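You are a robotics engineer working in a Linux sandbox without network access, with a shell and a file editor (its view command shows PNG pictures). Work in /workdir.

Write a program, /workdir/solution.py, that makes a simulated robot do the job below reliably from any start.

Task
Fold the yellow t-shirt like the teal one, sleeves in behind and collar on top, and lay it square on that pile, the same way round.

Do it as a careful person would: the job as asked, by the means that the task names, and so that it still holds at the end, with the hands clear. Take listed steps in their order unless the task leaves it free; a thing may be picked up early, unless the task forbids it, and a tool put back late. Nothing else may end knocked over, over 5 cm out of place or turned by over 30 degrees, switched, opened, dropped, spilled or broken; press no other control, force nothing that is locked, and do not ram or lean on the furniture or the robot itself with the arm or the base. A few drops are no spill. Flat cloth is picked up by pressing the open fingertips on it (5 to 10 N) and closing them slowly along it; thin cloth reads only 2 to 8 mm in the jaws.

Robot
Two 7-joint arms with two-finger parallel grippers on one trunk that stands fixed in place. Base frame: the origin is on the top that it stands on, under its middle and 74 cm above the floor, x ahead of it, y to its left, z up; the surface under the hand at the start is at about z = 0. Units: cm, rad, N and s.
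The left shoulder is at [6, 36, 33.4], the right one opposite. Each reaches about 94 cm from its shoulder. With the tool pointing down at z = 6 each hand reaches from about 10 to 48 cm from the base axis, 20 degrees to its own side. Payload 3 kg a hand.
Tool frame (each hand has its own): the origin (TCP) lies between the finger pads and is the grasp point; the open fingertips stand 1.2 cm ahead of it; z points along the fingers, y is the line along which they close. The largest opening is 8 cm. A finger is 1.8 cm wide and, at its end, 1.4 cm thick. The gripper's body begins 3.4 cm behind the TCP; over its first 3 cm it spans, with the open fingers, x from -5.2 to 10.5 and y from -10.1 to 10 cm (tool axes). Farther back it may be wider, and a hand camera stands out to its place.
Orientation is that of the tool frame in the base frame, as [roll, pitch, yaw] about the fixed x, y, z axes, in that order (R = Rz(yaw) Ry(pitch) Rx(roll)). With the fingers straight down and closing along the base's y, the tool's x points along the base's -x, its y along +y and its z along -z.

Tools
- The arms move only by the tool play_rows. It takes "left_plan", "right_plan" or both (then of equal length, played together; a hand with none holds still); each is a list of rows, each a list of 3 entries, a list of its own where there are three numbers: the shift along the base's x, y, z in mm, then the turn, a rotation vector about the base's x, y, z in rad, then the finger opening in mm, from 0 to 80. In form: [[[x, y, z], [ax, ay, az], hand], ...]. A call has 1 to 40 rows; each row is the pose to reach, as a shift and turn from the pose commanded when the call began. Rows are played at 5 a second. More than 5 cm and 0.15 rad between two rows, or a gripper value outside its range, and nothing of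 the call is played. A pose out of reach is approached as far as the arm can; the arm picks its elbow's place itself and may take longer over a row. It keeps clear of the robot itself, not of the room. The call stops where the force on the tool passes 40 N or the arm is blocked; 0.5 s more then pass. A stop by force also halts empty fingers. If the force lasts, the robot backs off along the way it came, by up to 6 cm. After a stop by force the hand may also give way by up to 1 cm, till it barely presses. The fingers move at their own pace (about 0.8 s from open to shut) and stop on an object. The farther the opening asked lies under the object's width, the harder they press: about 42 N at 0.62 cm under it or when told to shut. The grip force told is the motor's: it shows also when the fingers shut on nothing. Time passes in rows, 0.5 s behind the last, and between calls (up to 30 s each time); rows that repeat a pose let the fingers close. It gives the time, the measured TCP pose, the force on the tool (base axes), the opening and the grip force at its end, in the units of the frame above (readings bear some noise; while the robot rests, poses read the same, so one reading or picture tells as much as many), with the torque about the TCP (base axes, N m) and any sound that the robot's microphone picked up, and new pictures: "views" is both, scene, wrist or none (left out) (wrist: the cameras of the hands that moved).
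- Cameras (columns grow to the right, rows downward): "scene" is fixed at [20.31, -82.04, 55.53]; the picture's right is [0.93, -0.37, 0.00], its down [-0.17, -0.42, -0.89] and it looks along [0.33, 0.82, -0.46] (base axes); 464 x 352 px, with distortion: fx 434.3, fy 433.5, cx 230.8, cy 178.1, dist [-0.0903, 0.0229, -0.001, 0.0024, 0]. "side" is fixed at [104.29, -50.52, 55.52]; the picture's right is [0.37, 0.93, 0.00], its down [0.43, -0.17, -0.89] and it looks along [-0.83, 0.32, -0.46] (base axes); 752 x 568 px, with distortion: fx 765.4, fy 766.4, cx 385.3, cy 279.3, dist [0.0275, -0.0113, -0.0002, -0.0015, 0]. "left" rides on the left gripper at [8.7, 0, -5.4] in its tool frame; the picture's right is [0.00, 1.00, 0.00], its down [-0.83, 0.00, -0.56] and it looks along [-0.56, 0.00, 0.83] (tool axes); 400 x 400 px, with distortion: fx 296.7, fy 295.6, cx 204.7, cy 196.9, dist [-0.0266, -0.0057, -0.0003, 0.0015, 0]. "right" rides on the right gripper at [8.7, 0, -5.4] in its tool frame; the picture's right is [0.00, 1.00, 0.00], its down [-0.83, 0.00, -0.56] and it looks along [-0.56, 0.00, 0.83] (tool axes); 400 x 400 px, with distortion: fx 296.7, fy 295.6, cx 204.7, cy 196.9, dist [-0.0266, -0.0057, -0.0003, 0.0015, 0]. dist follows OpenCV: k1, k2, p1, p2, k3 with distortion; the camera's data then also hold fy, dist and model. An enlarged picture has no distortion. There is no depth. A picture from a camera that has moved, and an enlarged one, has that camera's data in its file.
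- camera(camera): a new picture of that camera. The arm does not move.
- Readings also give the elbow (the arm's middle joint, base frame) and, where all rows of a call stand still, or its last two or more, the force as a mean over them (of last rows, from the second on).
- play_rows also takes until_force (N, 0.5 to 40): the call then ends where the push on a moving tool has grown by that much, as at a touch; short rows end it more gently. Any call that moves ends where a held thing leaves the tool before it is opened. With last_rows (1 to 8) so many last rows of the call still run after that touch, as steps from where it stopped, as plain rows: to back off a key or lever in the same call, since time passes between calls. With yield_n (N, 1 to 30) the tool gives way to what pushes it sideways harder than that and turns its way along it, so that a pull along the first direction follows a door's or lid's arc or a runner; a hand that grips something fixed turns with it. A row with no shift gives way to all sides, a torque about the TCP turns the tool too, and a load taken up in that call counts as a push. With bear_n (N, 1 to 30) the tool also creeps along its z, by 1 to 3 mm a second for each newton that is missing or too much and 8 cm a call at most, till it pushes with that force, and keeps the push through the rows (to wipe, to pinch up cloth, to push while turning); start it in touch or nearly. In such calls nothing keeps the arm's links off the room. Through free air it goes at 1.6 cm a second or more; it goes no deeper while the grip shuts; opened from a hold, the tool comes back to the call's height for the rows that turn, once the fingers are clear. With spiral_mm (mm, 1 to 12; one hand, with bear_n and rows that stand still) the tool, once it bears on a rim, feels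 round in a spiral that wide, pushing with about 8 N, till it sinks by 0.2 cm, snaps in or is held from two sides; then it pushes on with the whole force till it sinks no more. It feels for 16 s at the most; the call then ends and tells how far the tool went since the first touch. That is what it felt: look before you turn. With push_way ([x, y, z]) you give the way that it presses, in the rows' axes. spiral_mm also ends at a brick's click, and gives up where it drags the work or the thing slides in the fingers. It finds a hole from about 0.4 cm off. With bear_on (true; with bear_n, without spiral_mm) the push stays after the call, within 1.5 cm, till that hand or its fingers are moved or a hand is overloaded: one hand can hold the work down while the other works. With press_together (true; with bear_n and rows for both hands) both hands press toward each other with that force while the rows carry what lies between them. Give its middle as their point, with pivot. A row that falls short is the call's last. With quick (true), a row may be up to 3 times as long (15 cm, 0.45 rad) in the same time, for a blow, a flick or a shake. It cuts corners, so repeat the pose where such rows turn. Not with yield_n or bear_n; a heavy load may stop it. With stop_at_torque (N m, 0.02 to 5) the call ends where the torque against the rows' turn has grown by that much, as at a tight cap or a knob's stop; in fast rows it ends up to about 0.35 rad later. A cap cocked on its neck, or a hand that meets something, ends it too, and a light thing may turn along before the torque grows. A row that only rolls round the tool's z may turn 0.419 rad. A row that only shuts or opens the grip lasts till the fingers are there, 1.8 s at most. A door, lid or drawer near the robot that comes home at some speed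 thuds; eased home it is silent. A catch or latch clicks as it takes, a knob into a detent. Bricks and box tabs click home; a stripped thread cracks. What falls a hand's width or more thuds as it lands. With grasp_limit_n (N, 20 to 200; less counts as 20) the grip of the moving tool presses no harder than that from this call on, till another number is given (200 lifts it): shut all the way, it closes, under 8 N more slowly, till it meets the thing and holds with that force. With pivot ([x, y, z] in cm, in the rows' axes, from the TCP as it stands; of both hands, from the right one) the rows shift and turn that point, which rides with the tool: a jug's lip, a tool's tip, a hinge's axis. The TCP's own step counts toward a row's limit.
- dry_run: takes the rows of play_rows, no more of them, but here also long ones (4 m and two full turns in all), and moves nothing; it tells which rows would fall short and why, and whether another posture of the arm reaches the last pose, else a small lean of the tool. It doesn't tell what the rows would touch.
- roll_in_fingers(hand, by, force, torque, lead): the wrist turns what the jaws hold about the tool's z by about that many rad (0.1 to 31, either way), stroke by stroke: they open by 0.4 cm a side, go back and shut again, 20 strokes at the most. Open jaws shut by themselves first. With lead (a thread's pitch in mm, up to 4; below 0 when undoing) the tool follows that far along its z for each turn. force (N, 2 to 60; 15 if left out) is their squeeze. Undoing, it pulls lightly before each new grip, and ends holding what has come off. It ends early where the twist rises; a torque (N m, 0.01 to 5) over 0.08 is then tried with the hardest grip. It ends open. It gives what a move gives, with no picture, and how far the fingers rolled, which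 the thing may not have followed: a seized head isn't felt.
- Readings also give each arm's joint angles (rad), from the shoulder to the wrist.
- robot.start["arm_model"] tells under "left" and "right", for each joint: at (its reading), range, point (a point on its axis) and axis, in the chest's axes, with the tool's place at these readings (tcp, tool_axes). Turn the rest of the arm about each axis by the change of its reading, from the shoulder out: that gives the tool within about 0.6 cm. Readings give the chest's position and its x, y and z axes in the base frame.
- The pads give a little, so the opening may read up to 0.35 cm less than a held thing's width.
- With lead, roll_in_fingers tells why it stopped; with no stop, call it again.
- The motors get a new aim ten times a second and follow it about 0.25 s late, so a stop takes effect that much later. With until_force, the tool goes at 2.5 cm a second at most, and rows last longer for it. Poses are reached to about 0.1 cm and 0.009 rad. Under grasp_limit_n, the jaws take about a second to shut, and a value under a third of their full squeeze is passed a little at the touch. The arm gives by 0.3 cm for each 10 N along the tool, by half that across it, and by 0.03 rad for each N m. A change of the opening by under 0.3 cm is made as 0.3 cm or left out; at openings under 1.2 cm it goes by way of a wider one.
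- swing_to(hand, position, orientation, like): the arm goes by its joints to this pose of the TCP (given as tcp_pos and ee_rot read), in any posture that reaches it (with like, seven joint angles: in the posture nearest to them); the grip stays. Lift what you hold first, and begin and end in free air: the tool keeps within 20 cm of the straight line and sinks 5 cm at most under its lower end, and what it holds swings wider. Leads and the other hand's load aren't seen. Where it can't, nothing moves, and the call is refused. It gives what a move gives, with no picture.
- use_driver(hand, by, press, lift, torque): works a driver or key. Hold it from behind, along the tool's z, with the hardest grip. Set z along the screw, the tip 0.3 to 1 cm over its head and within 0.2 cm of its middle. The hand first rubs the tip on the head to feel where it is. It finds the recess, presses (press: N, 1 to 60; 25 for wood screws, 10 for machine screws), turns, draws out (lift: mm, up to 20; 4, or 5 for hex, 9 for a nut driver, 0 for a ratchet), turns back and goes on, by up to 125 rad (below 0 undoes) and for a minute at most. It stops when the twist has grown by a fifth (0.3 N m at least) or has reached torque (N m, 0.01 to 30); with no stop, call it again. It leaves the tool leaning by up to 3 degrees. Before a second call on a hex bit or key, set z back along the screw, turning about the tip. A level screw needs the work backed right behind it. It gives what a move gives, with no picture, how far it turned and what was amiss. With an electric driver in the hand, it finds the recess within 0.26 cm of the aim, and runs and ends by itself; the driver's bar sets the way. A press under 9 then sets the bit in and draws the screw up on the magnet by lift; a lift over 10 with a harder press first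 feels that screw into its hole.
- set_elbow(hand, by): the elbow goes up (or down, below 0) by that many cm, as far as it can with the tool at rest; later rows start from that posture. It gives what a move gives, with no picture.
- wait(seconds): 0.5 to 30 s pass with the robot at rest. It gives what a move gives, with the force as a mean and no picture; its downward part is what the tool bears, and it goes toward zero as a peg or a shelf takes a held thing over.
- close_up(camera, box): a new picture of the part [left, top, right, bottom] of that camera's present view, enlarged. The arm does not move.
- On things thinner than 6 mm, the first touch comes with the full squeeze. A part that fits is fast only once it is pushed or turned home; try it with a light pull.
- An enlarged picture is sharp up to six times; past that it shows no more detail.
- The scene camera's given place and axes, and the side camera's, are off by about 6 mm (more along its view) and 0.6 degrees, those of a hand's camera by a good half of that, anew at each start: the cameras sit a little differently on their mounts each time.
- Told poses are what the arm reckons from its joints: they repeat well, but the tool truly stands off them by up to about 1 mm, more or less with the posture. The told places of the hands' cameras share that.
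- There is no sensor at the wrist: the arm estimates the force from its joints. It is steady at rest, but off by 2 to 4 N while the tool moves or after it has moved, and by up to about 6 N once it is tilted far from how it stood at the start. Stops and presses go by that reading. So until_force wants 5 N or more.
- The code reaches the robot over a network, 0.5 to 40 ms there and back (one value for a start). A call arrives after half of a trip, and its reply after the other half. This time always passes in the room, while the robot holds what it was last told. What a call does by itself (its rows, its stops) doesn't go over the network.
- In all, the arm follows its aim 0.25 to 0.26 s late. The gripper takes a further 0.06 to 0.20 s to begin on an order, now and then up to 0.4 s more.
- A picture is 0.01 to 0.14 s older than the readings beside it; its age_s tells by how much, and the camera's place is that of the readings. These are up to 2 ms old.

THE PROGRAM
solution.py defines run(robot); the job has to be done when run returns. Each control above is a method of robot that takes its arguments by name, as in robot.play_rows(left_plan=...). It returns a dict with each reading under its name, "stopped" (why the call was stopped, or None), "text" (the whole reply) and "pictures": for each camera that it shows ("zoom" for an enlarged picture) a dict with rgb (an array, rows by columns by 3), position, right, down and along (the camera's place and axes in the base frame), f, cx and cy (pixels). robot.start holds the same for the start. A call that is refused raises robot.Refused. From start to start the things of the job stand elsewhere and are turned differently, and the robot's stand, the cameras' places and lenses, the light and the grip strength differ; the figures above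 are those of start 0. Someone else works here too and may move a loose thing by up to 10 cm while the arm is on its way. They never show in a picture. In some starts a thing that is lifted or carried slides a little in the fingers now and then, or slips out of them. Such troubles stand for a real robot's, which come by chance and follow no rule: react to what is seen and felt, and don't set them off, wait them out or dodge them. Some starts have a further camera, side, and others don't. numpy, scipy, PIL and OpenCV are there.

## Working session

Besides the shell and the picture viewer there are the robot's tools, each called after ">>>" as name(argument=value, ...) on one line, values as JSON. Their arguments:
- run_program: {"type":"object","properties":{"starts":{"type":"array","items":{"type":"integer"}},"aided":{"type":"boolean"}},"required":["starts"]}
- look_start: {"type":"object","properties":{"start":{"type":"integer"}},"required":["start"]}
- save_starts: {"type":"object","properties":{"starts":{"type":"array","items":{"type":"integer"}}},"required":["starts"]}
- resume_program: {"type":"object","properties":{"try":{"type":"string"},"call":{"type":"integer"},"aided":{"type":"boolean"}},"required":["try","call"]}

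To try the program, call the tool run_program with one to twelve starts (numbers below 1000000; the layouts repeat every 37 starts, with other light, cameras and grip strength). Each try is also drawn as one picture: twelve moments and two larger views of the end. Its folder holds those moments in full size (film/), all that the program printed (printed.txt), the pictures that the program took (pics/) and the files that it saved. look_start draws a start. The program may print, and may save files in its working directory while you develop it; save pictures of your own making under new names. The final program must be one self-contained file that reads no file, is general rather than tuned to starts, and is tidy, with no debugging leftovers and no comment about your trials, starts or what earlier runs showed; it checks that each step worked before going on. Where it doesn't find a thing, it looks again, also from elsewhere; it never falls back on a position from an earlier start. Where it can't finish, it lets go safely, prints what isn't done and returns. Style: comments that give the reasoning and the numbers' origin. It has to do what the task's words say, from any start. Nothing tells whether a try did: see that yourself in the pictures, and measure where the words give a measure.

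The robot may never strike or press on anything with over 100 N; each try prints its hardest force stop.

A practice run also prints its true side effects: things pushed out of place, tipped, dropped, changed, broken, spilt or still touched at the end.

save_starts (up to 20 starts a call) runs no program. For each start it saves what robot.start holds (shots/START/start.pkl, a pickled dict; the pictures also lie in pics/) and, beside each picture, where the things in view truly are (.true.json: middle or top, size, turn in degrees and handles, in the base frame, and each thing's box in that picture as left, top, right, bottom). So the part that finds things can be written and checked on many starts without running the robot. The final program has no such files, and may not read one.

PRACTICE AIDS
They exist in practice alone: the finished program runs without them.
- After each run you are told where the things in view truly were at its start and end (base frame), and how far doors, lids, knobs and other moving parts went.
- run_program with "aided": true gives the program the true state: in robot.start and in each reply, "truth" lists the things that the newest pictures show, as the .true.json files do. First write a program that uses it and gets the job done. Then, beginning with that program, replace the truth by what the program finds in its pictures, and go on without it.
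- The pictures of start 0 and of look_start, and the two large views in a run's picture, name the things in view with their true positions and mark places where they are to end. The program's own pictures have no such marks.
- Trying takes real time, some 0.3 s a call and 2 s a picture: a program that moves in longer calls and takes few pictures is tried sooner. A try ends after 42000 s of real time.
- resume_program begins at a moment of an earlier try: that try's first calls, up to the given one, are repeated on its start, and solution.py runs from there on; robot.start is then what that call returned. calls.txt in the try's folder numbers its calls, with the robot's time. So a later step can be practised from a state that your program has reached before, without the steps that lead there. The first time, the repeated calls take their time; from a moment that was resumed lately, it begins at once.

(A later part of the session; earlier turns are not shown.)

```bash
cd /workdir; cat dev/c_plan.py dev/d_shirt.py
```

```text
RADII = np.array([9, 8, 8, 7, 6.5, 6.5, 6, 6, 7, 7, 6, 5, 4, 5.3, 4, 3, 2.5], np.float32)
BODY = np.array([(x, y, -3.4) for x in (-3.2, 3.2) for y in (-10, -5, 0, 5, 10)] + [(10.5, 0, -4)])
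FINGERTIPS = np.array([(0, y, 1.2) for y in (-3.3, 0, 3.3)])
TWISTS = (0, -0.5, 0.5, -1.0, 1.0, -1.57, 1.57)
PINCH_LEANS = ((0, 0), (0.25, 0), (-0.15, 0), (-0.3, 0), (-0.55, 0), (-0.3, -0.12), (0, 0.12))
AIR_LEANS = ((0, 0), (0, 0.3), (0, 0.55), (0, -0.3), (0, -0.55), (-0.3, 0), (0.25, 0))
PARKED = {h: np.array([pose(BASE[h] + 32 * unit(SIDE[h] * out), 42, SIDE[h] * (out - 0.8), grip=80) for out in (0.3, 0.9, 1.4)]) for h in HANDS}
PILE_HALF = np.array([9.45, 11.45])
PILE_TOP = 4.2


def tool_axes(p):
    return attitude(p.reshape(-1, 7)).as_matrix().reshape(*p.shape[:-1], 3, 3)


def links(hand, p):
    x, y, z = np.moveaxis(tool_axes(p), -1, 0)
    tcp, shoulder = p[..., :3], np.append(BASE[hand], 33.4)
    flange = tcp - 20.7 * z
    out = direction((flange - shoulder) * [1, 1, 0])
    wrist = flange - 8.8 * direction(out - z * (out * z).sum(-1, keepdims=True))
    span, way = length(wrist - shoulder)[..., None], direction(wrist - shoulder)
    along = (32.66 ** 2 - 39.28 ** 2 + span ** 2) / (2 * span)
    up = [0, 0, 1] * (way * out).sum(-1, keepdims=True) - out * way[..., 2:]
    elbow = shoulder + along * way + np.sqrt((32.66 ** 2 - along ** 2).clip(0)) * direction(up)
    spheres = ([shoulder * [1, 1, t] + 0 * tcp for t in (0.25, 0.6, 1)]
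               + [shoulder + t * (elbow - shoulder) for t in (0.33, 0.67, 1)]
               + [elbow + t * (wrist - elbow) for t in (0.25, 0.5, 0.75, 1)]
               + [flange, flange + 8 * z] + [tcp - 7 * z + t * y for t in (-6.5, 0, 6.5)] + [tcp - 6 * z + 8 * x, tcp - z])
    return np.stack(spheres, -2).astype(np.float32), span[..., 0]


def posture(hand, p):
    shoulder, elbow, wrist = links(hand, p)[0][[2, 5, 9]]
    out = bearing(wrist - shoulder)
    upper, fore = (np.arctan2(link[:2] @ unit(out), link[2]) for link in (elbow - shoulder, wrist - elbow))
    joints = [-SIDE[hand] * out, upper - 0.255, 0, fore - upper + 0.467, 0, np.pi - 0.212 - fore - p[4:6] @ unit(out), SIDE[hand] * (p[3] - out)]
    return [float(q) for q in joints]


def gaps(a, b, first=0):
    return (length(a[..., first:, None, :] - b[..., None, first:, :]) - RADII[first:, None] - RADII[first:]).min((-1, -2))


def worry(margin):
    return np.exp(-np.maximum(margin, -8) / 1.2)


def off_box(frame, half, xy):
    beyond = abs(frame.local(xy[..., :2])) - half
    return length(beyond.clip(0)) + beyond.max(-1).clip(max=0)


class Room:
    def __init__(self, ways, edges, pile):
        self.ways, self.edges, self.pile = ways, edges, pile
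        self.docks = []

    def with_pile(self, pile):
        return Room(self.ways, self.edges, pile)

    def inside_edge(self, xy):
        return (self.edges - xy @ self.ways.T).min(-1)

    def off_pile(self, xy):
        return off_box(self.pile, PILE_HALF, xy)

    def off_robot(self, xy):
        return np.minimum.reduce([length(xy) - 5.5] + [length(xy - BASE[h]) - 9 for h in HANDS])

    def free(self, xy):
        return np.minimum.reduce([self.inside_edge(xy), self.off_pile(xy), self.off_robot(xy)])

    def footing(self, xy):
        return np.minimum(abs(self.off_pile(xy)) - 0.5, np.minimum(self.inside_edge(xy) - 1, self.off_robot(xy)))

    def height(self, xy):
        return PILE_TOP * np.clip(0.75 - self.off_pile(xy) / 2, 0, 1)

    def spot(self, xy):
        return np.append(xy, 1.5 + PILE_TOP * (self.off_pile(xy) < 0))

    def over_pile(self, track):
        lift = PILE_TOP * np.clip(2.5 - self.off_pile(track) / 2, 0, 1) * (track[:, 2] < 12)
        return track + np.outer(lift, [0, 0, 1])

    def headroom(self, poses):
        axes = np.swapaxes(tool_axes(poses), -1, -2)
        body, tips = (poses[..., None, :3] + points @ axes for points in (BODY, FINGERTIPS))
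        return np.minimum.reduce([body[..., 2].min(-1) - 0.5, np.maximum(body[..., 2] - PILE_TOP, self.off_pile(body) - 0.5).min(-1),
                                  np.maximum(tips[..., 2] - PILE_TOP + 1.5, self.off_pile(tips) - 0.8).min(-1)])

    def arm_cost(self, hand, poses):
        spheres, span = links(hand, poses)
        margins = [1.5 * (span - 22), 1.5 * (71.4 - span), 10 * (2.86 - abs(poses[..., 3] - middle_yaw(hand, poses))),
                   (length(spheres[..., :2]) - RADII).min(-1) - 1.5,
                   (length(spheres[..., 10:, None, :] - spheres[..., None, :3, :]) - RADII[10:, None] - RADII[:3]).min((-1, -2)) + 0.5,
                   length(spheres[..., 10, :] - np.append(BASE[OTHER[hand]], 33.4)) - 18, 3 * self.headroom(poses)]
        return spheres, worry(np.array(margins)).sum(0)


def choices(hand, track, twists, first_leans, leans):
    yaw = np.unwrap(track[:, 3])[:, None] + twists
    yaw -= 2 * np.pi * np.rint((yaw - middle_yaw(hand, track)[:, None]).mean(0) / (2 * np.pi))
    leans = np.array([first_leans] + [leans] * (len(track) - 1))[:, None]
    poses = np.zeros((*yaw.shape, leans.shape[2], 7))
    poses[..., :track.shape[1]] = track[:, None, None]
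    poses[..., 3] = yaw[..., None]
    poses[..., 4:6] += unit(poses[..., 3]) * leans[..., :1] + direction(poses[..., :2] - BASE[hand]) * leans[..., 1:]
    poses[..., :2] -= 1.2 * poses[..., 4:6]
    return poses


class Plan:
    def __init__(self, room, tracks, pinching=HANDS, cost=0.0, note=None, twists=TWISTS[:5], twist_cost=0.15, leans=None):
        self.room, self.moving, self.pinching, self.extra, self.note = room, list(tracks), list(pinching), cost, note
        self.poses, self.costs, spheres = {}, {}, {}
        for h in HANDS:
            if h in tracks:
                air = leans or AIR_LEANS
                self.poses[h] = choices(h, np.asarray(tracks[h], float), twists, leans or (PINCH_LEANS if h in pinching else air), air)
                liking = twist_cost * np.abs(twists)[:, None] + 0.2 * length(self.poses[h][..., 4:6])
            else:
                self.poses[h], liking = PARKED[h][None, :, None], 0.02 * np.arange(3)[:, None]
            spheres[h], cost = room.arm_cost(h, self.poses[h])
            if h in tracks and h in pinching:
                above = self.poses[h][0].copy()
                above[..., :3] -= 12 * tool_axes(above)[..., 2]
                cost[0] = np.maximum(cost[0], room.arm_cost(h, above)[1]) + 0.8 * length(above[..., 4:6])
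            self.costs[h] = cost + liking
        a, b = (spheres[h].reshape(len(spheres[h]), -1, 3) for h in HANDS)
        apart = np.sqrt(abs((a * a).sum(-1)[:, :, None] + (b * b).sum(-1)[:, None] - 2 * a @ b.transpose(0, 2, 1)))
        apart = apart.reshape(-1, *spheres['left'].shape[1:4], *spheres['right'].shape[1:4])
        self.meeting = worry(((apart - RADII[:, None, None, None]).min(3) - RADII).min(-1))
        self.choose()

    def choose(self):
        total = self.meeting + self.costs['left'][..., None, None] + self.costs['right'][:, None, None]
        each = total.min((2, 4))
        overall = (each.mean(0) + each.max(0)) / 2
        twists = np.unravel_index(overall.argmin(), overall.shape)
        self.cost, self.stops = self.extra + overall.min(), []
        for k, table in enumerate(total[:, twists[0], :, twists[1]]):
            leans = np.unravel_index(table.argmin(), table.shape)
            self.stops.append({h: self.poses[h][k % len(self.poses[h]), twist, lean] for h, twist, lean in zip(HANDS, twists, leans)})

    def shun(self, hand, poses):
        for p, weight in zip(poses, (0.8, 0.25)):
            d = self.poses[hand] - p
            self.costs[hand] += weight * np.exp(-(length(d[..., :3]) / 3.5) ** 2 - (d[..., 3] / 0.5) ** 2 - (length(d[..., 4:6]) / 0.2) ** 2)
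        self.choose()


def reach_cost(points):
    cost = 0
    for hand in HANDS:
        xy, z, other = points[hand][..., :2], points[hand][..., 2], points[OTHER[hand]][..., :2]
        radius, way = length(xy - BASE[hand]), direction(xy - BASE[hand])
        farthest = 11 + np.sqrt(72 ** 2 - (z - 12.7) ** 2)
        cost = cost + worry(radius - 20) + worry(farthest - radius) + worry(length(xy) - 14) + worry(length(xy - BASE[OTHER[hand]]) - 19)
        for thing, gap in ((other, 8), (np.zeros(2), 8)):
            aside = -SIDE[hand] * (way[..., 0] * (thing - xy)[..., 1] - way[..., 1] * (thing - xy)[..., 0])
            cost = cost + worry(np.where(((thing - xy) * way).sum(-1) < 0, aside, length(thing - xy)) / 2 - gap / 2).clip(max=8)
    return cost


FOLD = 9.1
GRIP_LINE = FOLD + 1.8
HALF_OUTLINE = np.array([(0, -1.3), (3, -1.1), (4.3, -0.7), (5.15, -0.15), (6.3, -1), (13.8, -4), (19.5, -7.2), (25.1, -11.4),
                         (19.9, -19.1), (16.3, -18), (16.3, -43), (0, -43)])
SHOULDER = np.array([GRIP_LINE, -4.2])
CUFF = np.array([23.2, -11.7])
HEM_CORNER = np.array([15.0, -41.7])
HEM_FOLD = np.array([GRIP_LINE, -41.6])


class Frame:
    def __init__(self, origin, angle, sign=1):
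        self.origin, self.angle, self.sign = np.asarray(origin, float), angle, sign
        self.axes = np.array([sign * unit(angle - np.pi / 2), unit(angle)])

    def __call__(self, points):
        points = np.array(points, float)
        points[..., :2] = self.origin + points[..., :2] @ self.axes
        return points

    def local(self, xy):
        return (xy - self.origin) @ self.axes.T


def patch(xs, ys):
    return np.array([(x, y) for x in xs for y in ys], float)


def mirrored(half):
    return np.vstack([half, half[::-1] * [-1, 1]])


def along_edges(polygon, step=0.5):
    walked = np.r_[0, np.cumsum(length(np.diff(polygon, axis=0)))]
    return np.stack([np.interp(np.linspace(0, walked[-1], int(walked[-1] / step) + 2), walked, c) for c in polygon.T], -1)


def pair(hand, a, b):
    return dict(zip((hand, OTHER[hand]), np.broadcast_arrays(np.asarray(a, float), np.asarray(b, float))))


def either_way(a, b):
    return [(0, pair(hand, a, b)) for hand in HANDS]


def on_table(points):
    return np.c_[points, [1.5] * len(points)][:, None]


def placed(frame, tracks):
    return {h: frame(track) for h, track in tracks.items()}


def facing(tracks):
    return {h: np.c_[tracks[h], bearing(tracks[OTHER[h]] - tracks[h])] for h in HANDS}


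def swept(tracks):
    ends = along_edges(np.hstack([track[:, :2] for track in tracks.values()]), 7)
    return np.linspace(ends[:, :2], ends[:, 2:], 7).reshape(-1, 2)


def trail(end, way, hang, drag):
    rows = np.array([(hang + drag, hang + 5), ((hang + drag) / 2 - 1.5, hang / 2 + 1), (5, 6.5), (0, 2.7)])
    return np.c_[end - rows[:, :1] * way, rows[:, 1]]


def side_tracks(drag, points=(SHOULDER, HEM_FOLD)):
    tracks = []
    for x, y in points:
        flap = max(x - GRIP_LINE, 0)
        tracks.append(np.vstack([trail((x, y), (1, 0), 35, drag)[:-1],
                                 (x - 0.3 * flap, y, 2.9 + 0.3 * flap), (x - flap, y, 2.8 + 0.62 * flap), (x - 2 * flap, y, 2.7)]))
    if all(x <= GRIP_LINE + 0.01 for x, _ in points):
        tracks = [np.delete(track, [3, 4], 0) for track in tracks]
    return tracks


def end_tracks(kind, half, drag):
    y, way, hang = dict(shoulders=(-4.6, 1, 39), hem=(HEM_CORNER[1], -1, 42))[kind]
    return [trail((x, y), (0, way), hang, drag) for x in (half, -half)]


def arc(start, end, z, end_z):
    start, end = np.asarray(start, float), np.asarray(end, float)
    radius = max(length(end - start) / 2, 2)
    return np.array([(*(start + t * (end - start)), z + t * (end_z - z) + up * radius)
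                     for t, up in ((0, 0), (0.17, 0.55), (0.5, 0.85), (0.83, 0.52), (1, 0))])


def corner_hand(room):
    return 'right' if room.pile.axes[0, 1] > 0 else 'left'


def landing(room, xs=(-8.4, 8.4), y=-10, hang=21):
    return pair(corner_hand(room), *(room.pile(trail((x, y), (0, -1), hang, LAND_DRAG)) + [0, 0, PILE_TOP] for x in xs))


def push_plans(room, goal, loaded):
    by = room.pile.local(goal.origin)
    outward = -np.sign(by) * (abs(by) == abs(by).max())
    across = outward[::-1] * [-1, 1]
    bare, plans = room.with_pile(Frame((999, 0), 0)), []
    for hand, stance in itertools.product(HANDS, PUSH_STANCES[:3] if loaded else PUSH_STANCES):
        if max(length(frame.origin - BASE[hand]) for frame in (room.pile, goal)) < 85:
            lean = (stance.sideways * across - stance.ahead * outward) @ goal.axes
            for aside in [np.sign(stance.sideways)] + ([-2.5, 2.5] if outward[0] and stance.opening else []):
                face = outward * (PILE_HALF + 0.7) + aside * across
                points = [room.pile(face + 2.3 * outward), *np.linspace(room.pile(face), goal(face), 4)]
                track = [pose(point, stance.z, bearing(outward @ goal.axes), lean, stance.opening) for point in points]
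                cost = 0.1 * abs(aside) + 0.5 * stance.ahead + (0 if stance.opening else 0.03 * length(by))
                plans.append(Plan(bare, {hand: track}, [hand], cost, twists=(stance.twist,), twist_cost=0, leans=[(0, 0)]))
    return plans


def push_cost(room, goal, loaded=False):
    distance = length(goal.origin - room.pile.origin)
    return min([plan.cost for plan in push_plans(room, goal, loaded)] + [3.5]) + 0.01 * distance if distance > 1 else 0


def way_of(pile, goal):
    return np.linspace(pile(PILE_OUTLINE[::6]), goal(PILE_OUTLINE[::6]), 20).reshape(-1, 2)


def way_is_clear(room, goal):
    way = way_of(room.pile, goal)
    return room.inside_edge(way).min() > -3 and room.off_robot(way).min() > min(1, room.off_robot(room.pile(PILE_OUTLINE)).min() - 1.5)


def waiting_rooms(room):
    yield room
    for way in (-1, 1):
        goals = (Frame(room.pile([way * x, 0]), room.pile.angle) for x in range(48, 5, -3))
        for goal in goals:
            if way_is_clear(room, goal) and push_cost(room, goal) + push_cost(room.with_pile(goal), room.pile) < 1.1:
                yield room.with_pile(goal)
                break


def find_docks(room, home):
    docks = []
    for by in [(x, 0) for x in range(-33, 19, 3)] + [(0, y) for y in (9, 13, 17, 21)]:
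        there = room.with_pile(Frame(home(by), home.angle))
        if way_is_clear(room, there.pile):
            cost = Plan(there, facing(landing(there)), (), twist_cost=0.5).cost
            docks.append((cost + (push_cost(room, there.pile) + push_cost(there, home, loaded=True) if cost < 2.5 else 9), there.pile))
    least = min(cost for cost, _ in docks)
    LOG('docks', [(round(float(cost), 1), home.local(there.origin).round().tolist()) for cost, there in sorted(docks, key=lambda dock: dock[0])[:4]])
    return [(cost - least, dock) for cost, dock in docks if cost < least + 2.5]


def docking_costs(room, packet):
    costs = []
    for cost, dock in room.docks:
        middle, half = Frame((room.pile.origin + dock.origin) / 2, dock.angle), abs(dock.local(room.pile.origin)) / 2
        costs.append(cost + worry(off_box(middle, PILE_HALF + half, packet).min(-1) - 1.5) + worry(off_box(dock, PILE_HALF, packet).min(-1) - 3.5))
    return np.array(costs)


LAND_DRAG = 4
PILE_OUTLINE = along_edges(mirrored(np.array([(0, 10.3), (3, 10.5), (5, 11.1), (6.6, 9.9), (8.7, 9.1), (9.2, 8), (9, -2), (8.7, -9), (7.7, -10.7), (0, -11.4)])))
Stance = collections.namedtuple('Stance', 'twist ahead sideways z opening')
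PUSH_STANCES = [Stance(0, 0.45, 0, 1.75, 80), Stance(0, 0.45, 0.28, 2.05, 0), Stance(0, 0.45, -0.28, 2.05, 0),
                Stance(0, 0, 0, 2.3, 80), Stance(np.pi, 0, 0, 2.3, 80), Stance(np.pi, 0.25, 0, 1.9, 80)]
Lay = collections.namedtuple('Lay', 'tracks bare pinches loose later cost drag sign packet', defaults=((), 0, 0, 1, ()))
Site = collections.namedtuple('Site', 'total cost frame lay')


def cone_lays(hand):
    held = (0, 37, 22)
    tracks = pair(hand, [(0, 4, 51), held, held], [(0, -12, 75), (0, -3, 1.5), (0, 6, 1.5)])
    return [Lay(tracks, patch((-3, 3), (-3, 7)), np.array([(0.0, 2)]), patch((-6, 6), (15, 30)))]


def wide_lays(hand):
    for drag, short, sign in itertools.product((4, 9, 14), (0, 8), (1, -1)):
        rows = np.array([(0, short - 32 - drag, 37), (0, short - 15 - drag / 2, 18), (0, min(short - 4, -1), 6 + max(short - 3, 0)), (0, 0, 2.6)])
        shoulders = np.array([(20.4, short - 12.9), (1.6, short - 27.8)])
        top = np.array([(17, -21), (10, -27), (-13, -30), (-14, -21), (-8, -12), (8, -12)]) + [0, short]
        yield Lay(pair(hand, rows + [23, 0, 0], rows - [23, 0, 0]), np.array([(-23.0, 0), (-17, -6), (17, -6)]), shoulders, top,
                  [either_way(*on_table(shoulders))], 0.06 * (14 - drag) + 0.07 * short, drag, sign)


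def side_lays(hand, room):
    far = np.array([CUFF, HEM_CORNER, SHOULDER]) * [-1, 1]
    flap = pair(hand, *(arc(p, (-2 * FOLD - p[0], p[1]), 1.5, 3)[::2] for p in far[:2]))
    half = either_way(*(arc((x, -41.9), (x, -6), 1.5, 4)[[0, 2, 3, 4]] for x in (8.3, -8.3)))
    for drag, sign in itertools.product((4, 9, 14), (1, -1)):
        corners = pair(corner_hand(room), *on_table([(sign * 8.5, -21), (-sign * 8.5, -21)]))
        yield Lay(pair(hand, *side_tracks(drag)), patch((-FOLD, 0, FOLD), np.linspace(-43, 0, 9)), far, patch([-16.3], np.linspace(-43, -5, 6)),
                  [[(0, flap)], half, [(0, corners)]], 0.06 * (14 - drag), drag, sign, along_edges(mirrored(np.array([(0, 0), (9.5, 0), (9.5, -22.5), (0, -22.5)])), 7))


def end_lays(hand, kind, side_sites):
    grips = [SHOULDER, HEM_FOLD]
    least = min(site.total for site in side_sites.values())
    later = [[(site.total - least, pair(h, *on_table(grips) * [-sign, 1, 1])) for (h, sign), site in side_sites.items()]]
    if kind == 'shoulders':
        later.append(either_way(*on_table([HEM_CORNER, HEM_CORNER * [-1, 1]])))
    for drag in (3, 7, 11):
        yield Lay(pair(hand, *end_tracks(kind, 12 if kind == 'shoulders' else 15, drag)), patch((-8, 0, 8), np.linspace(-38, -8, 6)),
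                  mirrored(np.array(grips)), mirrored(np.array([(16.3, -43), (16.3, -30), (18, -18), (18, -6), (5, 0)])), later, 0.08 * (11 - drag), drag)


def find_sites(room, lays, count):
    spots = patch(np.arange(8, 66, 2.0), np.arange(-44, 45, 2.0))
    spots = spots[room.free(spots) > 1]
    found = []
    for lay, angle in itertools.product(lays, np.radians(np.arange(0, 360, 10))):
        turned = Frame((0, 0), angle, lay.sign)
        if direction(turned(lay.tracks['left'][-1] - lay.tracks['right'][-1])[:2])[1] < -0.45:
            continue
        origins = spots - turned(lay.bare.mean(0))
        cost = lay.cost + worry(room.free(origins[:, None] + turned(lay.bare)).min(1) - 0.5)
        origins, cost = np.c_[origins, 0 * cost][cost < 5, None], cost[cost < 5]
        if not len(cost):
            continue
        at = lambda points: origins[..., :2] + turned(points)
        cost += (worry(room.footing(at(lay.pinches)) - 1.5).clip(max=3) + 0.6 * (room.off_pile(at(lay.pinches)) < 0)).sum(1)
        cost += 1.5 * (1 - np.clip(room.free(at(lay.loose)) / 4 + 0.5, 0, 1)).mean(1)
        cost += worry(room.off_robot(at(swept(lay.tracks))).min(1) - 1)
        if len(lay.packet):
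            cost += docking_costs(room, at(lay.packet)).min(0)
        ends = at([track[-1, :2] for track in lay.tracks.values()])
        cost += worry(room.inside_edge(ends).min(1) / 2 + 2) + worry(room.off_pile(ends).min(1) - 3).clip(max=1.5)
        reach = lambda tracks: reach_cost({h: origins + turned(track) for h, track in tracks.items()}).max(1) / 2
        total = cost + reach(lay.tracks) + sum(np.min([extra + reach(tracks) for extra, tracks in step], 0) for step in lay.later)
        found += [Site(total[i], cost[i], Frame(origins[i, 0, :2], angle, lay.sign), lay) for i in np.argsort(total)[:5:2]]
    rated = []
    for _, cost, frame, lay in sorted(found, key=lambda site: site.total)[:count]:
        arms = lambda tracks, pinching=HANDS: Plan(room, facing(placed(frame, tracks)), pinching, twists=TWISTS[:3]).cost
        cost += sum(min(extra + arms(tracks) for extra, tracks in step) for step in lay.later)
        rated.append(Site(cost + arms(lay.tracks, ()), cost, frame, lay))
    return sorted(rated, key=lambda site: site.total)
```

```bash
cd /workdir; cat dev/e_see.py dev/f_moves.py
```

```text
def is_print(rgb, saturation=0.3):
    h, s, v = hsv(rgb)
    return ((h < 20) | (h > 345) | ((h > 74) & (h < 150))) & (s > saturation) & (v > 0.1)


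def is_shirt(rgb):
    return is_yellow(rgb) | is_print(rgb, 0.55)


def unhidden(pic):
    v, u = np.indices(pic['rgb'].shape[:2])
    return ((v - pic['cy']) / pic['f'] < 0.24) | (abs(u - pic['cx']) / pic['f'] < 0.3)


def signed_distance(mask):
    return np.where(mask, ndimage.distance_transform_edt(mask) - 0.5, 0.5 - ndimage.distance_transform_edt(~mask))


class Shape:
    def __init__(self, pics, centre, z, test=is_shirt):
        self.grid = grid = Grid(centre, 45, 0.25)
        self.pics, self.z = pics, z(grid.xy) if callable(z) else np.full((grid.n, grid.n), z)
        depths = []
        for pic in pics:
            vote = grid.sample(pic, np.where(test(pic['rgb']), 1, -1) * unhidden(pic), self.z)
            seen = abs(vote) > 1e-3
            if (vote > 0).any():
                nearest = ndimage.distance_transform_edt(~seen, return_distances=False, return_indices=True)
                blob = ndimage.binary_fill_holes(ndimage.binary_opening(vote[tuple(nearest)] > 0, iterations=2))
                depths.append(np.where(ndimage.binary_closing(seen), signed_distance(blob) * grid.step, np.nan))
        low, high = (how.reduce(depths + [np.full_like(self.z, np.nan)]) for how in (np.fmin, np.fmax))
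        both = np.nan_to_num(low + np.minimum(high - low, 0.8) / 2, nan=-1)
        self.mask = ndimage.binary_fill_holes(largest(ndimage.gaussian_filter(both, 1) > 0))
        self.points = grid.xy[self.mask]
        self.area = len(self.points) * grid.step ** 2
        self.depth = signed_distance(self.mask) * grid.step
        self.printed = ((self.depth > 2) & (sum(grid.sample(p, is_print(p['rgb']), self.z) for p in pics) > 0.5)).sum() * grid.step ** 2
        self.outline = np.zeros((0, 2))
        if self.area:
            ring = max(cv2.findContours(self.mask.astype(np.uint8), cv2.RETR_EXTERNAL, cv2.CHAIN_APPROX_NONE)[0], key=len)
            ring = ndimage.gaussian_filter1d(grid.origin + grid.step * ring[:, 0, ::-1], 1.0, axis=0, mode='wrap')
            self.outline = along_edges(ring if cv2.contourArea(ring.astype(np.float32), True) > 0 else ring[::-1], 0.25)

    def inside(self, xy):
        return self.grid.read(self.depth, np.asarray(xy, float))

    def raised(self, xy):
        return np.concatenate([xy, self.grid.read(self.z, xy)[..., None]], -1)

    def extent(self, frame, axis, ats, way):
        local = frame.local(self.points)
        return np.array([way * (way * local[abs(local[:, 1 - axis] - at) < 0.4, axis]).max(initial=-99) for at in ats])

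    def tip(self, near, way, reach, room, inset=1.15):
        points = self.grid.xy[(self.depth > inset) & (length(self.grid.xy - near) < reach)]
        points = points[room.footing(points) > 1]
        return points[np.argmax(points @ way)] if len(points) else None

    def change(self, pic, spot):
        near = Grid(spot, 7, 0.5)
        rows = np.indices(pic['rgb'].shape[:2])[0]
        vote = near.sample(pic, np.where(is_shirt(pic['rgb']), 1, -1) * ((rows - pic['cy']) / pic['f'] < 0.22), self.raised(near.xy)[..., 2])
        depth = self.inside(near.xy)
        gone, come = (((sign * depth > 1.5) & (sign * vote < -0.5)).mean() for sign in (1, -1))
        LOG('   still', gone, come)
        return max(gone, come / 2)

    def lobes(self):
        core = self.depth > min(4.5, 0.8 * self.depth.max())
        beyond, nearest = ndimage.distance_transform_edt(~core, return_indices=True)
        beyond = beyond * self.grid.step * (self.depth > 1.1)
        found = []
        for _ in range(6):
            index = np.unravel_index(beyond.argmax(), beyond.shape)
            spot = self.grid.xy[index]
            found.append((beyond[index], spot, bearing(self.grid.xy[tuple(nearest[:, index[0], index[1]])] - spot)))
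            beyond[length(self.grid.xy - spot) < 6] = 0
        return found

    def corners(self):
        ring, found = self.outline, []
        arm = np.arange(6, 45)
        for i in range(len(ring)):
            lines = []
            for part in (ring[(i + arm) % len(ring)], ring[(i - arm) % len(ring)]):
                middle = part.mean(0)
                spread, axes = np.linalg.eigh(np.cov((part - middle).T))
                lines.append((middle, axes[:, 1] * np.sign(axes[:, 1] @ (middle - ring[i])), np.sqrt(abs(spread[0]))))
            (p, u, rough_u), (q, v, rough_v) = lines
            angle = np.arccos(np.clip(u @ v, -1, 1))
            if not 0.95 < angle < 2.0 or self.inside(ring[i] + 3 * (u + v)) < 1:
                continue
            apex = p + u * np.linalg.solve(np.c_[u, -v], q - p)[0]
            found.append(Corner(rough_u + rough_v + 0.3 * length(apex - ring[i]) + 0.6 * abs(angle - 1.5), apex, (u, v)))
        best = []
        for corner in sorted(found, key=lambda c: c.flaw):
            if all(length(corner.apex - other.apex) > 6 for other in best):
                best.append(corner)
        return best


Corner = collections.namedtuple('Corner', 'flaw apex edges')
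OUTLINE = along_edges(mirrored(HALF_OUTLINE), 0.6)
FLAT_SIDE = OUTLINE[OUTLINE[:, 0] > -6.5]
TOP_EDGE = FLAT_SIDE[(FLAT_SIDE[:, 1] > -8) | (FLAT_SIDE[:, 0] > 19)]
COLLAR = OUTLINE[(abs(OUTLINE[:, 0]) < 8.3) & (OUTLINE[:, 1] > -5)]
NECKLINE = along_edges(np.array([(-2, -6.8), (0, -7.2), (2, -6.8), (3.7, -5.7), (5, -4)]), 0.3)


def misfit(misses):
    return float(np.sqrt(np.mean(np.minimum(np.square(misses), 1.44))))


def fit(shape, points, frame):
    def misses(p):
        depth = shape.inside(Frame(p[:2], p[2] / 20, frame.sign)(points))
        return depth - np.clip(np.median(depth), -0.7, 0.7)
    found = optimize.least_squares(misses, [*frame.origin, 20 * frame.angle], loss='cauchy', f_scale=0.6, max_nfev=40)
    return misfit(found.fun), Frame(found.x[:2], found.x[2] / 20, frame.sign)


def find_folded(shape):
    middle, _, degrees = cv2.minAreaRect(shape.outline.astype(np.float32))
    return sorted((fit(shape, PILE_OUTLINE, Frame(middle, np.radians(degrees + 90 * k))) for k in range(4)), key=lambda f: f[0])


def find_pile(pics, near):
    shape = Shape(pics, near, PILE_TOP - 0.4, is_teal)
    return find_folded(shape)[0] if shape.area > 300 else (np.inf, None)


def find_tops(shape):
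    ring, found = shape.outline, []
    cuff, collar = HALF_OUTLINE[7], HALF_OUTLINE[3]
    for sign in (1, -1):
        other = np.roll(ring, -93 * sign, 0)
        angles = np.pi / 2 + bearing(other - ring) - bearing((collar - cuff) * [sign, 1])
        frames = [Frame(p - Frame((0, 0), a, sign)((cuff + collar) / 2), a, sign) for p, a in zip((ring + other)[::2] / 2, angles[::2])]
        rough = np.minimum(abs(shape.inside([f(TOP_EDGE) for f in frames])), 2.5).mean(1)
        minima = np.flatnonzero(rough == ndimage.minimum_filter1d(rough, 11, mode='wrap'))
        for i in minima[np.argsort(rough[minima])[:3]]:
            flaw, frame = fit(shape, TOP_EDGE, frames[i])
            collar_flaw, own = fit(shape, COLLAR, frame)
            if flaw < 0.37:
                found.append((flaw, frame))
            elif flaw < 0.56 and collar_flaw < 0.23 and length(own.origin - frame.origin) < 2:
                found.append((flaw, own))
    return sorted(found, key=lambda f: f[0])


def neckline_contrast(shape, frame):
    normal = direction(np.gradient(NECKLINE, axis=0)) @ [[0, 1], [-1, 0]]
    shifts = patch(np.arange(-1.2, 1.3, 0.2), np.arange(-1, 1.1, 0.2))[:, None]
    best = 0
    for pic in shape.pics:
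        light = np.log(cv2.GaussianBlur(pic['rgb'].astype(np.float32).sum(-1), (0, 0), 0.6) + 1)
        outer, seam, inner = (cv2.remap(light, *project(pic, shape.raised(frame(NECKLINE + shifts + d * normal))), cv2.INTER_LINEAR) for d in (-0.55, 0, 0.55))
        dark = ndimage.uniform_filter1d(np.minimum(outer, inner) - seam, 5, axis=1)
        best = max(best, np.percentile(dark, 30, axis=1).max())
    return best


def face_up(shape, frame):
    return shape.printed > 1.5 or neckline_contrast(shape, frame) > 0.025


def hem_frame(corner, across, along):
    sign = np.sign(wrap(bearing(across) - bearing(along)))
    turned = Frame((0, 0), bearing(along + unit(bearing(across) - sign * np.pi / 2)), sign)
    return Frame(corner.apex - turned(HALF_OUTLINE[10]), turned.angle, sign)


def find_flat_sides(shape, corners):
    for corner in corners:
        for across, along in itertools.permutations(corner.edges):
            hem = hem_frame(corner, across, along)
            fits = [fit(shape, COLLAR, Frame(hem([x, 0]), hem.angle, hem.sign)) for x in (-3, 0, 3)]
            for flaw, collar in sorted(fits, key=lambda f: f[0]):
                x, y = hem.local(collar.origin)
                LOG('   flat?', corner.apex, flaw, x, y, wrap(collar.angle - hem.angle)) if abs(x) < 8 and abs(y) < 8 else None
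                if flaw < 0.3 and -4 < x < 2.5 and abs(y) < 3 and abs(wrap(collar.angle - hem.angle)) < 0.3:
                    yield flaw + 0.1 * abs(x), collar, hem
                    break


def squared(shape, heading):
    middle, _, degrees = cv2.minAreaRect(shape.outline.astype(np.float32))
    frame = Frame(middle, min(np.radians(degrees + 90 * np.arange(4)), key=lambda a: abs(wrap(a - heading))))
    reach = np.ptp(frame.local(shape.outline)[:, 1]) / 2
    ys = np.linspace(2.5 - reach, reach - 5, 10)
    slope, shift = np.polyfit(ys, (shape.extent(frame, 0, ys, 1) + shape.extent(frame, 0, ys, -1)) / 2, 1)
    return Frame(frame([shift, 0]), frame.angle - np.arctan(slope))


class Setback(Exception):
    pass


class NoWay(Setback):
    pass


class Lost(Exception):
    pass


def at_speed(stops, speed):
    return [dict(stop, speed=speed) for stop in stops]


def spaced(stop, more):
    return {h: shifted(stop[h], more / 2 * direction((stop[h] - stop[OTHER[h]])[:2])) for h in HANDS}


def carried(grips, tracks):
    t = np.array([0.08, 0.35, 0.7, 1])
    start, end = np.array([grips[h] for h in HANDS]), np.array([tracks[h][0] for h in HANDS])
    across = [(left - right)[:2] for left, right in (start, end)]
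    turns = [np.pi / 2 + wrap(bearing(d) - np.pi / 2) for d in across]
    half = min(length(start[0] - start[1]), length(across[1])) / 2 * unit(turns[0] + t * (turns[1] - turns[0]))
    middle = (np.outer(1 - t, start.mean(0)) + np.outer(t, end.mean(0)))[:, :2]
    z = np.maximum(end[0, 2] * np.array([0.42, 0.8, 1, 1]), start[:, 2].max())
    return {h: np.vstack([grips[h], np.c_[middle + SIDE[h] * half, z], tracks[h]]) for h in HANDS}


class Worker:
    def __init__(self, robot):
        self.arms = Arms(robot)
        self.holding = set()
        self.room = None
        self.empty_pinches = self.alarms = 0
        self.dice = np.random.default_rng(0)

    def move(self, *stops, **options):
        if not self.arms.move(*stops, **options):
            raise Setback(self.arms.reading['stopped'] or 'an arm fell short')
        if any(self.arms.width(h) < 0.08 for h in self.holding):
            raise Setback('the cloth slipped out of the fingers')

    def swing(self, goal):
        todo = list(goal)
        for _ in range(2):
            todo = [h for h in todo if not self.arms.swing(h, goal[h])]
        if todo and len(goal) == 2:
            first, second = todo[0], OTHER[todo[0]]
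            if any(self.arms.swing(second, p) for p in PARKED[second]):
                todo = [h for h in (first, second) if not self.arms.swing(h, goal[h])]
        return todo

    def look(self, target):
        for ahead, apart in ((15, 27), (22, 32), (12, 38)):
            if not self.swing({h: camera_pose(np.array([0.5 * target[0] + ahead, 0.6 * target[1] + apart * SIDE[h], 56]), target) for h in HANDS}):
                break
        return [self.arms.picture(h) for h in HANDS]

    def watch(self, hand, target, height):
        offsets = np.vstack([[0, 0], *(r * unit(np.arange(6) * np.pi / 3) for r in (11, 22))])
        eyes = np.array([(*(target + offset), height) for offset in offsets for _ in range(5)])
        poses = np.array([camera_pose(eye, target, middle_yaw(hand, target) + 0.9 * (k % 5 - 2)) for k, eye in enumerate(eyes)])
        spheres, cost = self.room.arm_cost(hand, poses)
        theirs = links(OTHER[hand], self.arms.now(OTHER[hand]))[0]
        seen = np.c_[target + np.vstack([[0, 0], 13 * unit(np.arange(6) * np.pi / 3)]), np.zeros(7)]
        sight = np.linspace(eyes[:, None], seen, 8).transpose(1, 0, 2, 3).reshape(len(eyes), -1, 1, 3)
        cost += worry(gaps(spheres, theirs) - 2) + 0.5 * worry((length(sight - theirs) - RADII).min((1, 2)) / 2)
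        cost += 0.015 * length(eyes[:, :2] - target) + 0.03 * abs(poses[:, 3] - self.arms.now(hand)[3])
        if not any(self.arms.swing(hand, p) for p in poses[np.argsort(cost)[:8]]):
            raise NoWay('no way to a place to look from')
        return [self.arms.picture(hand)]

    def first_clash(self, room, stops):
        steps, ends = self.arms.steps(stops)
        poses = {h: np.array([step.get(h, self.arms.now(h)) for step in steps]) for h in HANDS}
        meet = gaps(*(links(h, poses[h])[0] for h in HANDS), first=11) < 0
        for hands, bad in [(HANDS, meet)] + [([h], room.headroom(poses[h]) < 0) for h in steps[0]]:
            if bad[2:].any():
                LOG('   clash', hands, 'stop', int(np.searchsorted(ends, 2 + bad[2:].argmax())))
                return hands, int(np.searchsorted(ends, 2 + bad[2:].argmax()))
        return None

    def ready_poses(self, plan, variety):
        offsets = np.vstack([[0, 0], *(r * unit(np.arange(6) * np.pi / 3) for r in (4, 8))])
        poses, spheres, costs = {}, {}, {}
        for h, first in plan.stops[0].items():
            above = [shifted(backed(first, up), offset) for up in (17, 24) for offset in offsets]
            poses[h] = np.array([self.arms.now(h)] if h in self.holding else above if h in plan.pinching else [first])
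            spheres[h], cost = self.room.arm_cost(h, poses[h])
            costs[h] = (cost + worry(links(h, poses[h])[1] - 23) + worry(length(poses[h][:, :2]) - 16)
                        + 0.03 * length(poses[h][:, :3] - first[:3]) + variety * self.dice.random(len(cost)))
        total = costs['left'][:, None] + costs['right'] + worry((gaps(spheres['left'][:, None], spheres['right']) - 3) / 2)
        return {h: poses[h][k] for h, k in zip(HANDS, np.unravel_index(total.argmin(), total.shape)) if h not in self.holding}

    def approach(self, plans, opening):
        swings = 0
        for attempt in range(60):
            plan = min(plans, key=lambda p: p.cost)
            ready, miss = self.ready_poses(plan, 0.15 * swings), None
            if attempt % 12 == 11 or any(length((self.arms.now(h) - p)[:3]) > 13 or abs((self.arms.now(h) - p)[3]) > 1.1 for h, p in ready.items()):
                swings += 1
                if swings > 8:
                    break
                refused = self.swing(ready)
                miss = refused and (refused, 0)
            stops = [{h: stop[h] for h in plan.moving} for stop in plan.stops]
            hover = {h: backed(p, 9, opening) if h in plan.pinching else p for h, p in stops[0].items()}
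            miss = miss or self.first_clash(plan.room, [hover, *stops]) or self.arms.first_miss([hover, *stops])
            if not miss:
                LOG('plan cost', plan.cost, 'extra', plan.extra, 'tries', attempt, 'swings', swings)
                return plan, hover, stops
            for hand, other_plan in itertools.product(miss[0], plans):
                other_plan.shun(hand, [plan.stops[max(miss[1] - back, 0)][hand] for back in (1, 2)])
        raise NoWay('the arms have no way for the next step')

    def pinch(self, poses, opening, thickness, force):
        low = {h: shifted(changed(p, grip=opening), [0, 0, 0.12 + thickness + 0.5 * length(p[4:6])]) for h, p in poses.items()}
        shut = {h: changed(p, grip=0) for h, p in low.items()}
        self.move({h: backed(p, 2.0) for h, p in low.items()}, dict(low, speed=6))
        self.arms.move(low, low, shut, shut, bear_n=force, push_way=[0, 0, -1])

    def take(self, shape, plans, opening=30, thickness=0.0, least=lambda xy: 0, further=0.0):
        if not plans:
            raise NoWay('no place to take the cloth to')
        plan, hover, stops = self.approach(plans, opening)
        if plan.pinching:
            self.move(hover, views='wrist')
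            moved = any(shape.change(self.arms.reading['pictures'][h], stops[0][h][:2]) > 0.15 * (1 + self.alarms) for h in plan.pinching)
            self.alarms = self.alarms + 1 if moved else 0
            if moved:
                raise Setback('the shirt has been moved')
            self.pinch({h: stops[0][h] for h in plan.pinching}, opening, thickness, 7)
            for force in (9, 11):
                thin = [h for h in plan.pinching if self.arms.width(h) < least(stops[0][h][:2])]
                if thin:
                    LOG('REPINCH', thin, [self.arms.width(h) for h in thin])
                    self.move({h: changed(self.arms.now(h), grip=opening) for h in thin})
                    stops = [{h: shifted(p, further * (h in thin) * direction((stop[OTHER[h]] - p)[:2])) for h, p in stop.items()} for stop in stops]
                    self.pinch({h: stops[0][h] for h in thin}, opening, thickness, force)
            self.holding |= set(plan.pinching)
            self.empty_pinches = self.empty_pinches + 1 if any(self.arms.width(h) < 0.14 for h in plan.pinching) else 0
            if self.empty_pinches:
                raise Setback('a pinch caught nothing')
        return stops[1:], plan.note

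    def release(self, hands, opening=32):
        self.holding -= set(hands)
        if hands:
            opened = {h: changed(self.arms.now(h), grip=opening) for h in hands}
            self.arms.move(opened, {h: backed(p, 4) for h, p in opened.items()}, {h: backed(p, 12, 80) for h, p in opened.items()})

    def carry_and_lay(self, stops, feel=0.0, speeds=(23, 22, 11)):
        if feel:
            self.move(*at_speed(stops[:4], speeds[0]))
            self.arms.move(dict(spaced(stops[4], feel), speed=2.5), until_force=6)
            lacking = length((stops[4]['left'] - stops[4]['right'])[:2]) + feel - length((self.arms.now('left') - self.arms.now('right'))[:2])
            LOG('stretch lacking', lacking)
            stops = [spaced(stop, -max(lacking, 0)) for stop in stops]
        else:
            self.move(*at_speed([*stops[:3], stops[4]], speeds[0]))
        LOG.shot(self.arms, 'HANG', 'scene')
        self.move(*at_speed(stops[5:7], speeds[1]), *at_speed(stops[7:], speeds[2]))
        self.release(HANDS)

    def see_pile(self, pics, near):
        flaw, pile = find_pile(pics, near.origin)
        LOG('   pile', flaw, pile and (near.local(pile.origin).round(1).tolist(), round(np.degrees(wrap(pile.angle - near.angle)), 1)))
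        if flaw < 0.45:
            self.room.pile = Frame(pile.origin, near.angle + wrap(4 * (pile.angle - near.angle)) / 4)
        return flaw < 0.45

    def watch_pile(self, target):
        hand = min(HANDS, key=lambda h: length(target - BASE[h]))
        self.swing({OTHER[hand]: PARKED[OTHER[hand]][0]})
        return self.watch(hand, target, 46)

    def push_pile(self, goal, loaded):
        plan, hover, stops = self.approach(push_plans(self.room, goal, loaded), 80)
        hand, = hover
        beside, touch, *_, end = (stop[hand] for stop in stops)
        LOG('PUSH', hand, self.room.pile.local(goal.origin), 'lean', length(touch[4:6]), 'yaw', wrap(touch[3] - goal.angle), 'at', self.room.pile.local(touch[:2]))
        self.move(hover, {hand: backed(beside, 4)}, {hand: beside, 'speed': 8}, {hand: touch, 'speed': 6})
        self.arms.move({hand: end, 'speed': 9})
        now = self.arms.now(hand)
        self.room.pile = Frame(goal.origin + (now - end)[:2], goal.angle)
        clear = shifted(now, 0.6 * (beside - touch)[:2])
        self.move({hand: clear}, {hand: backed(clear, 12, 80)})

    def move_bare_pile(self, goal):
        for _ in range(3):
            before = self.room.pile.origin
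            if length(before - goal.origin) < 3.5:
                return
            self.push_pile(goal, loaded=False)
            expected = self.room.pile
            self.see_pile(self.watch_pile(expected.origin), expected) or self.see_pile(self.look((before + expected.origin) / 2), expected)
            LOG.truth(LOG.last, 'PUSHED')
```

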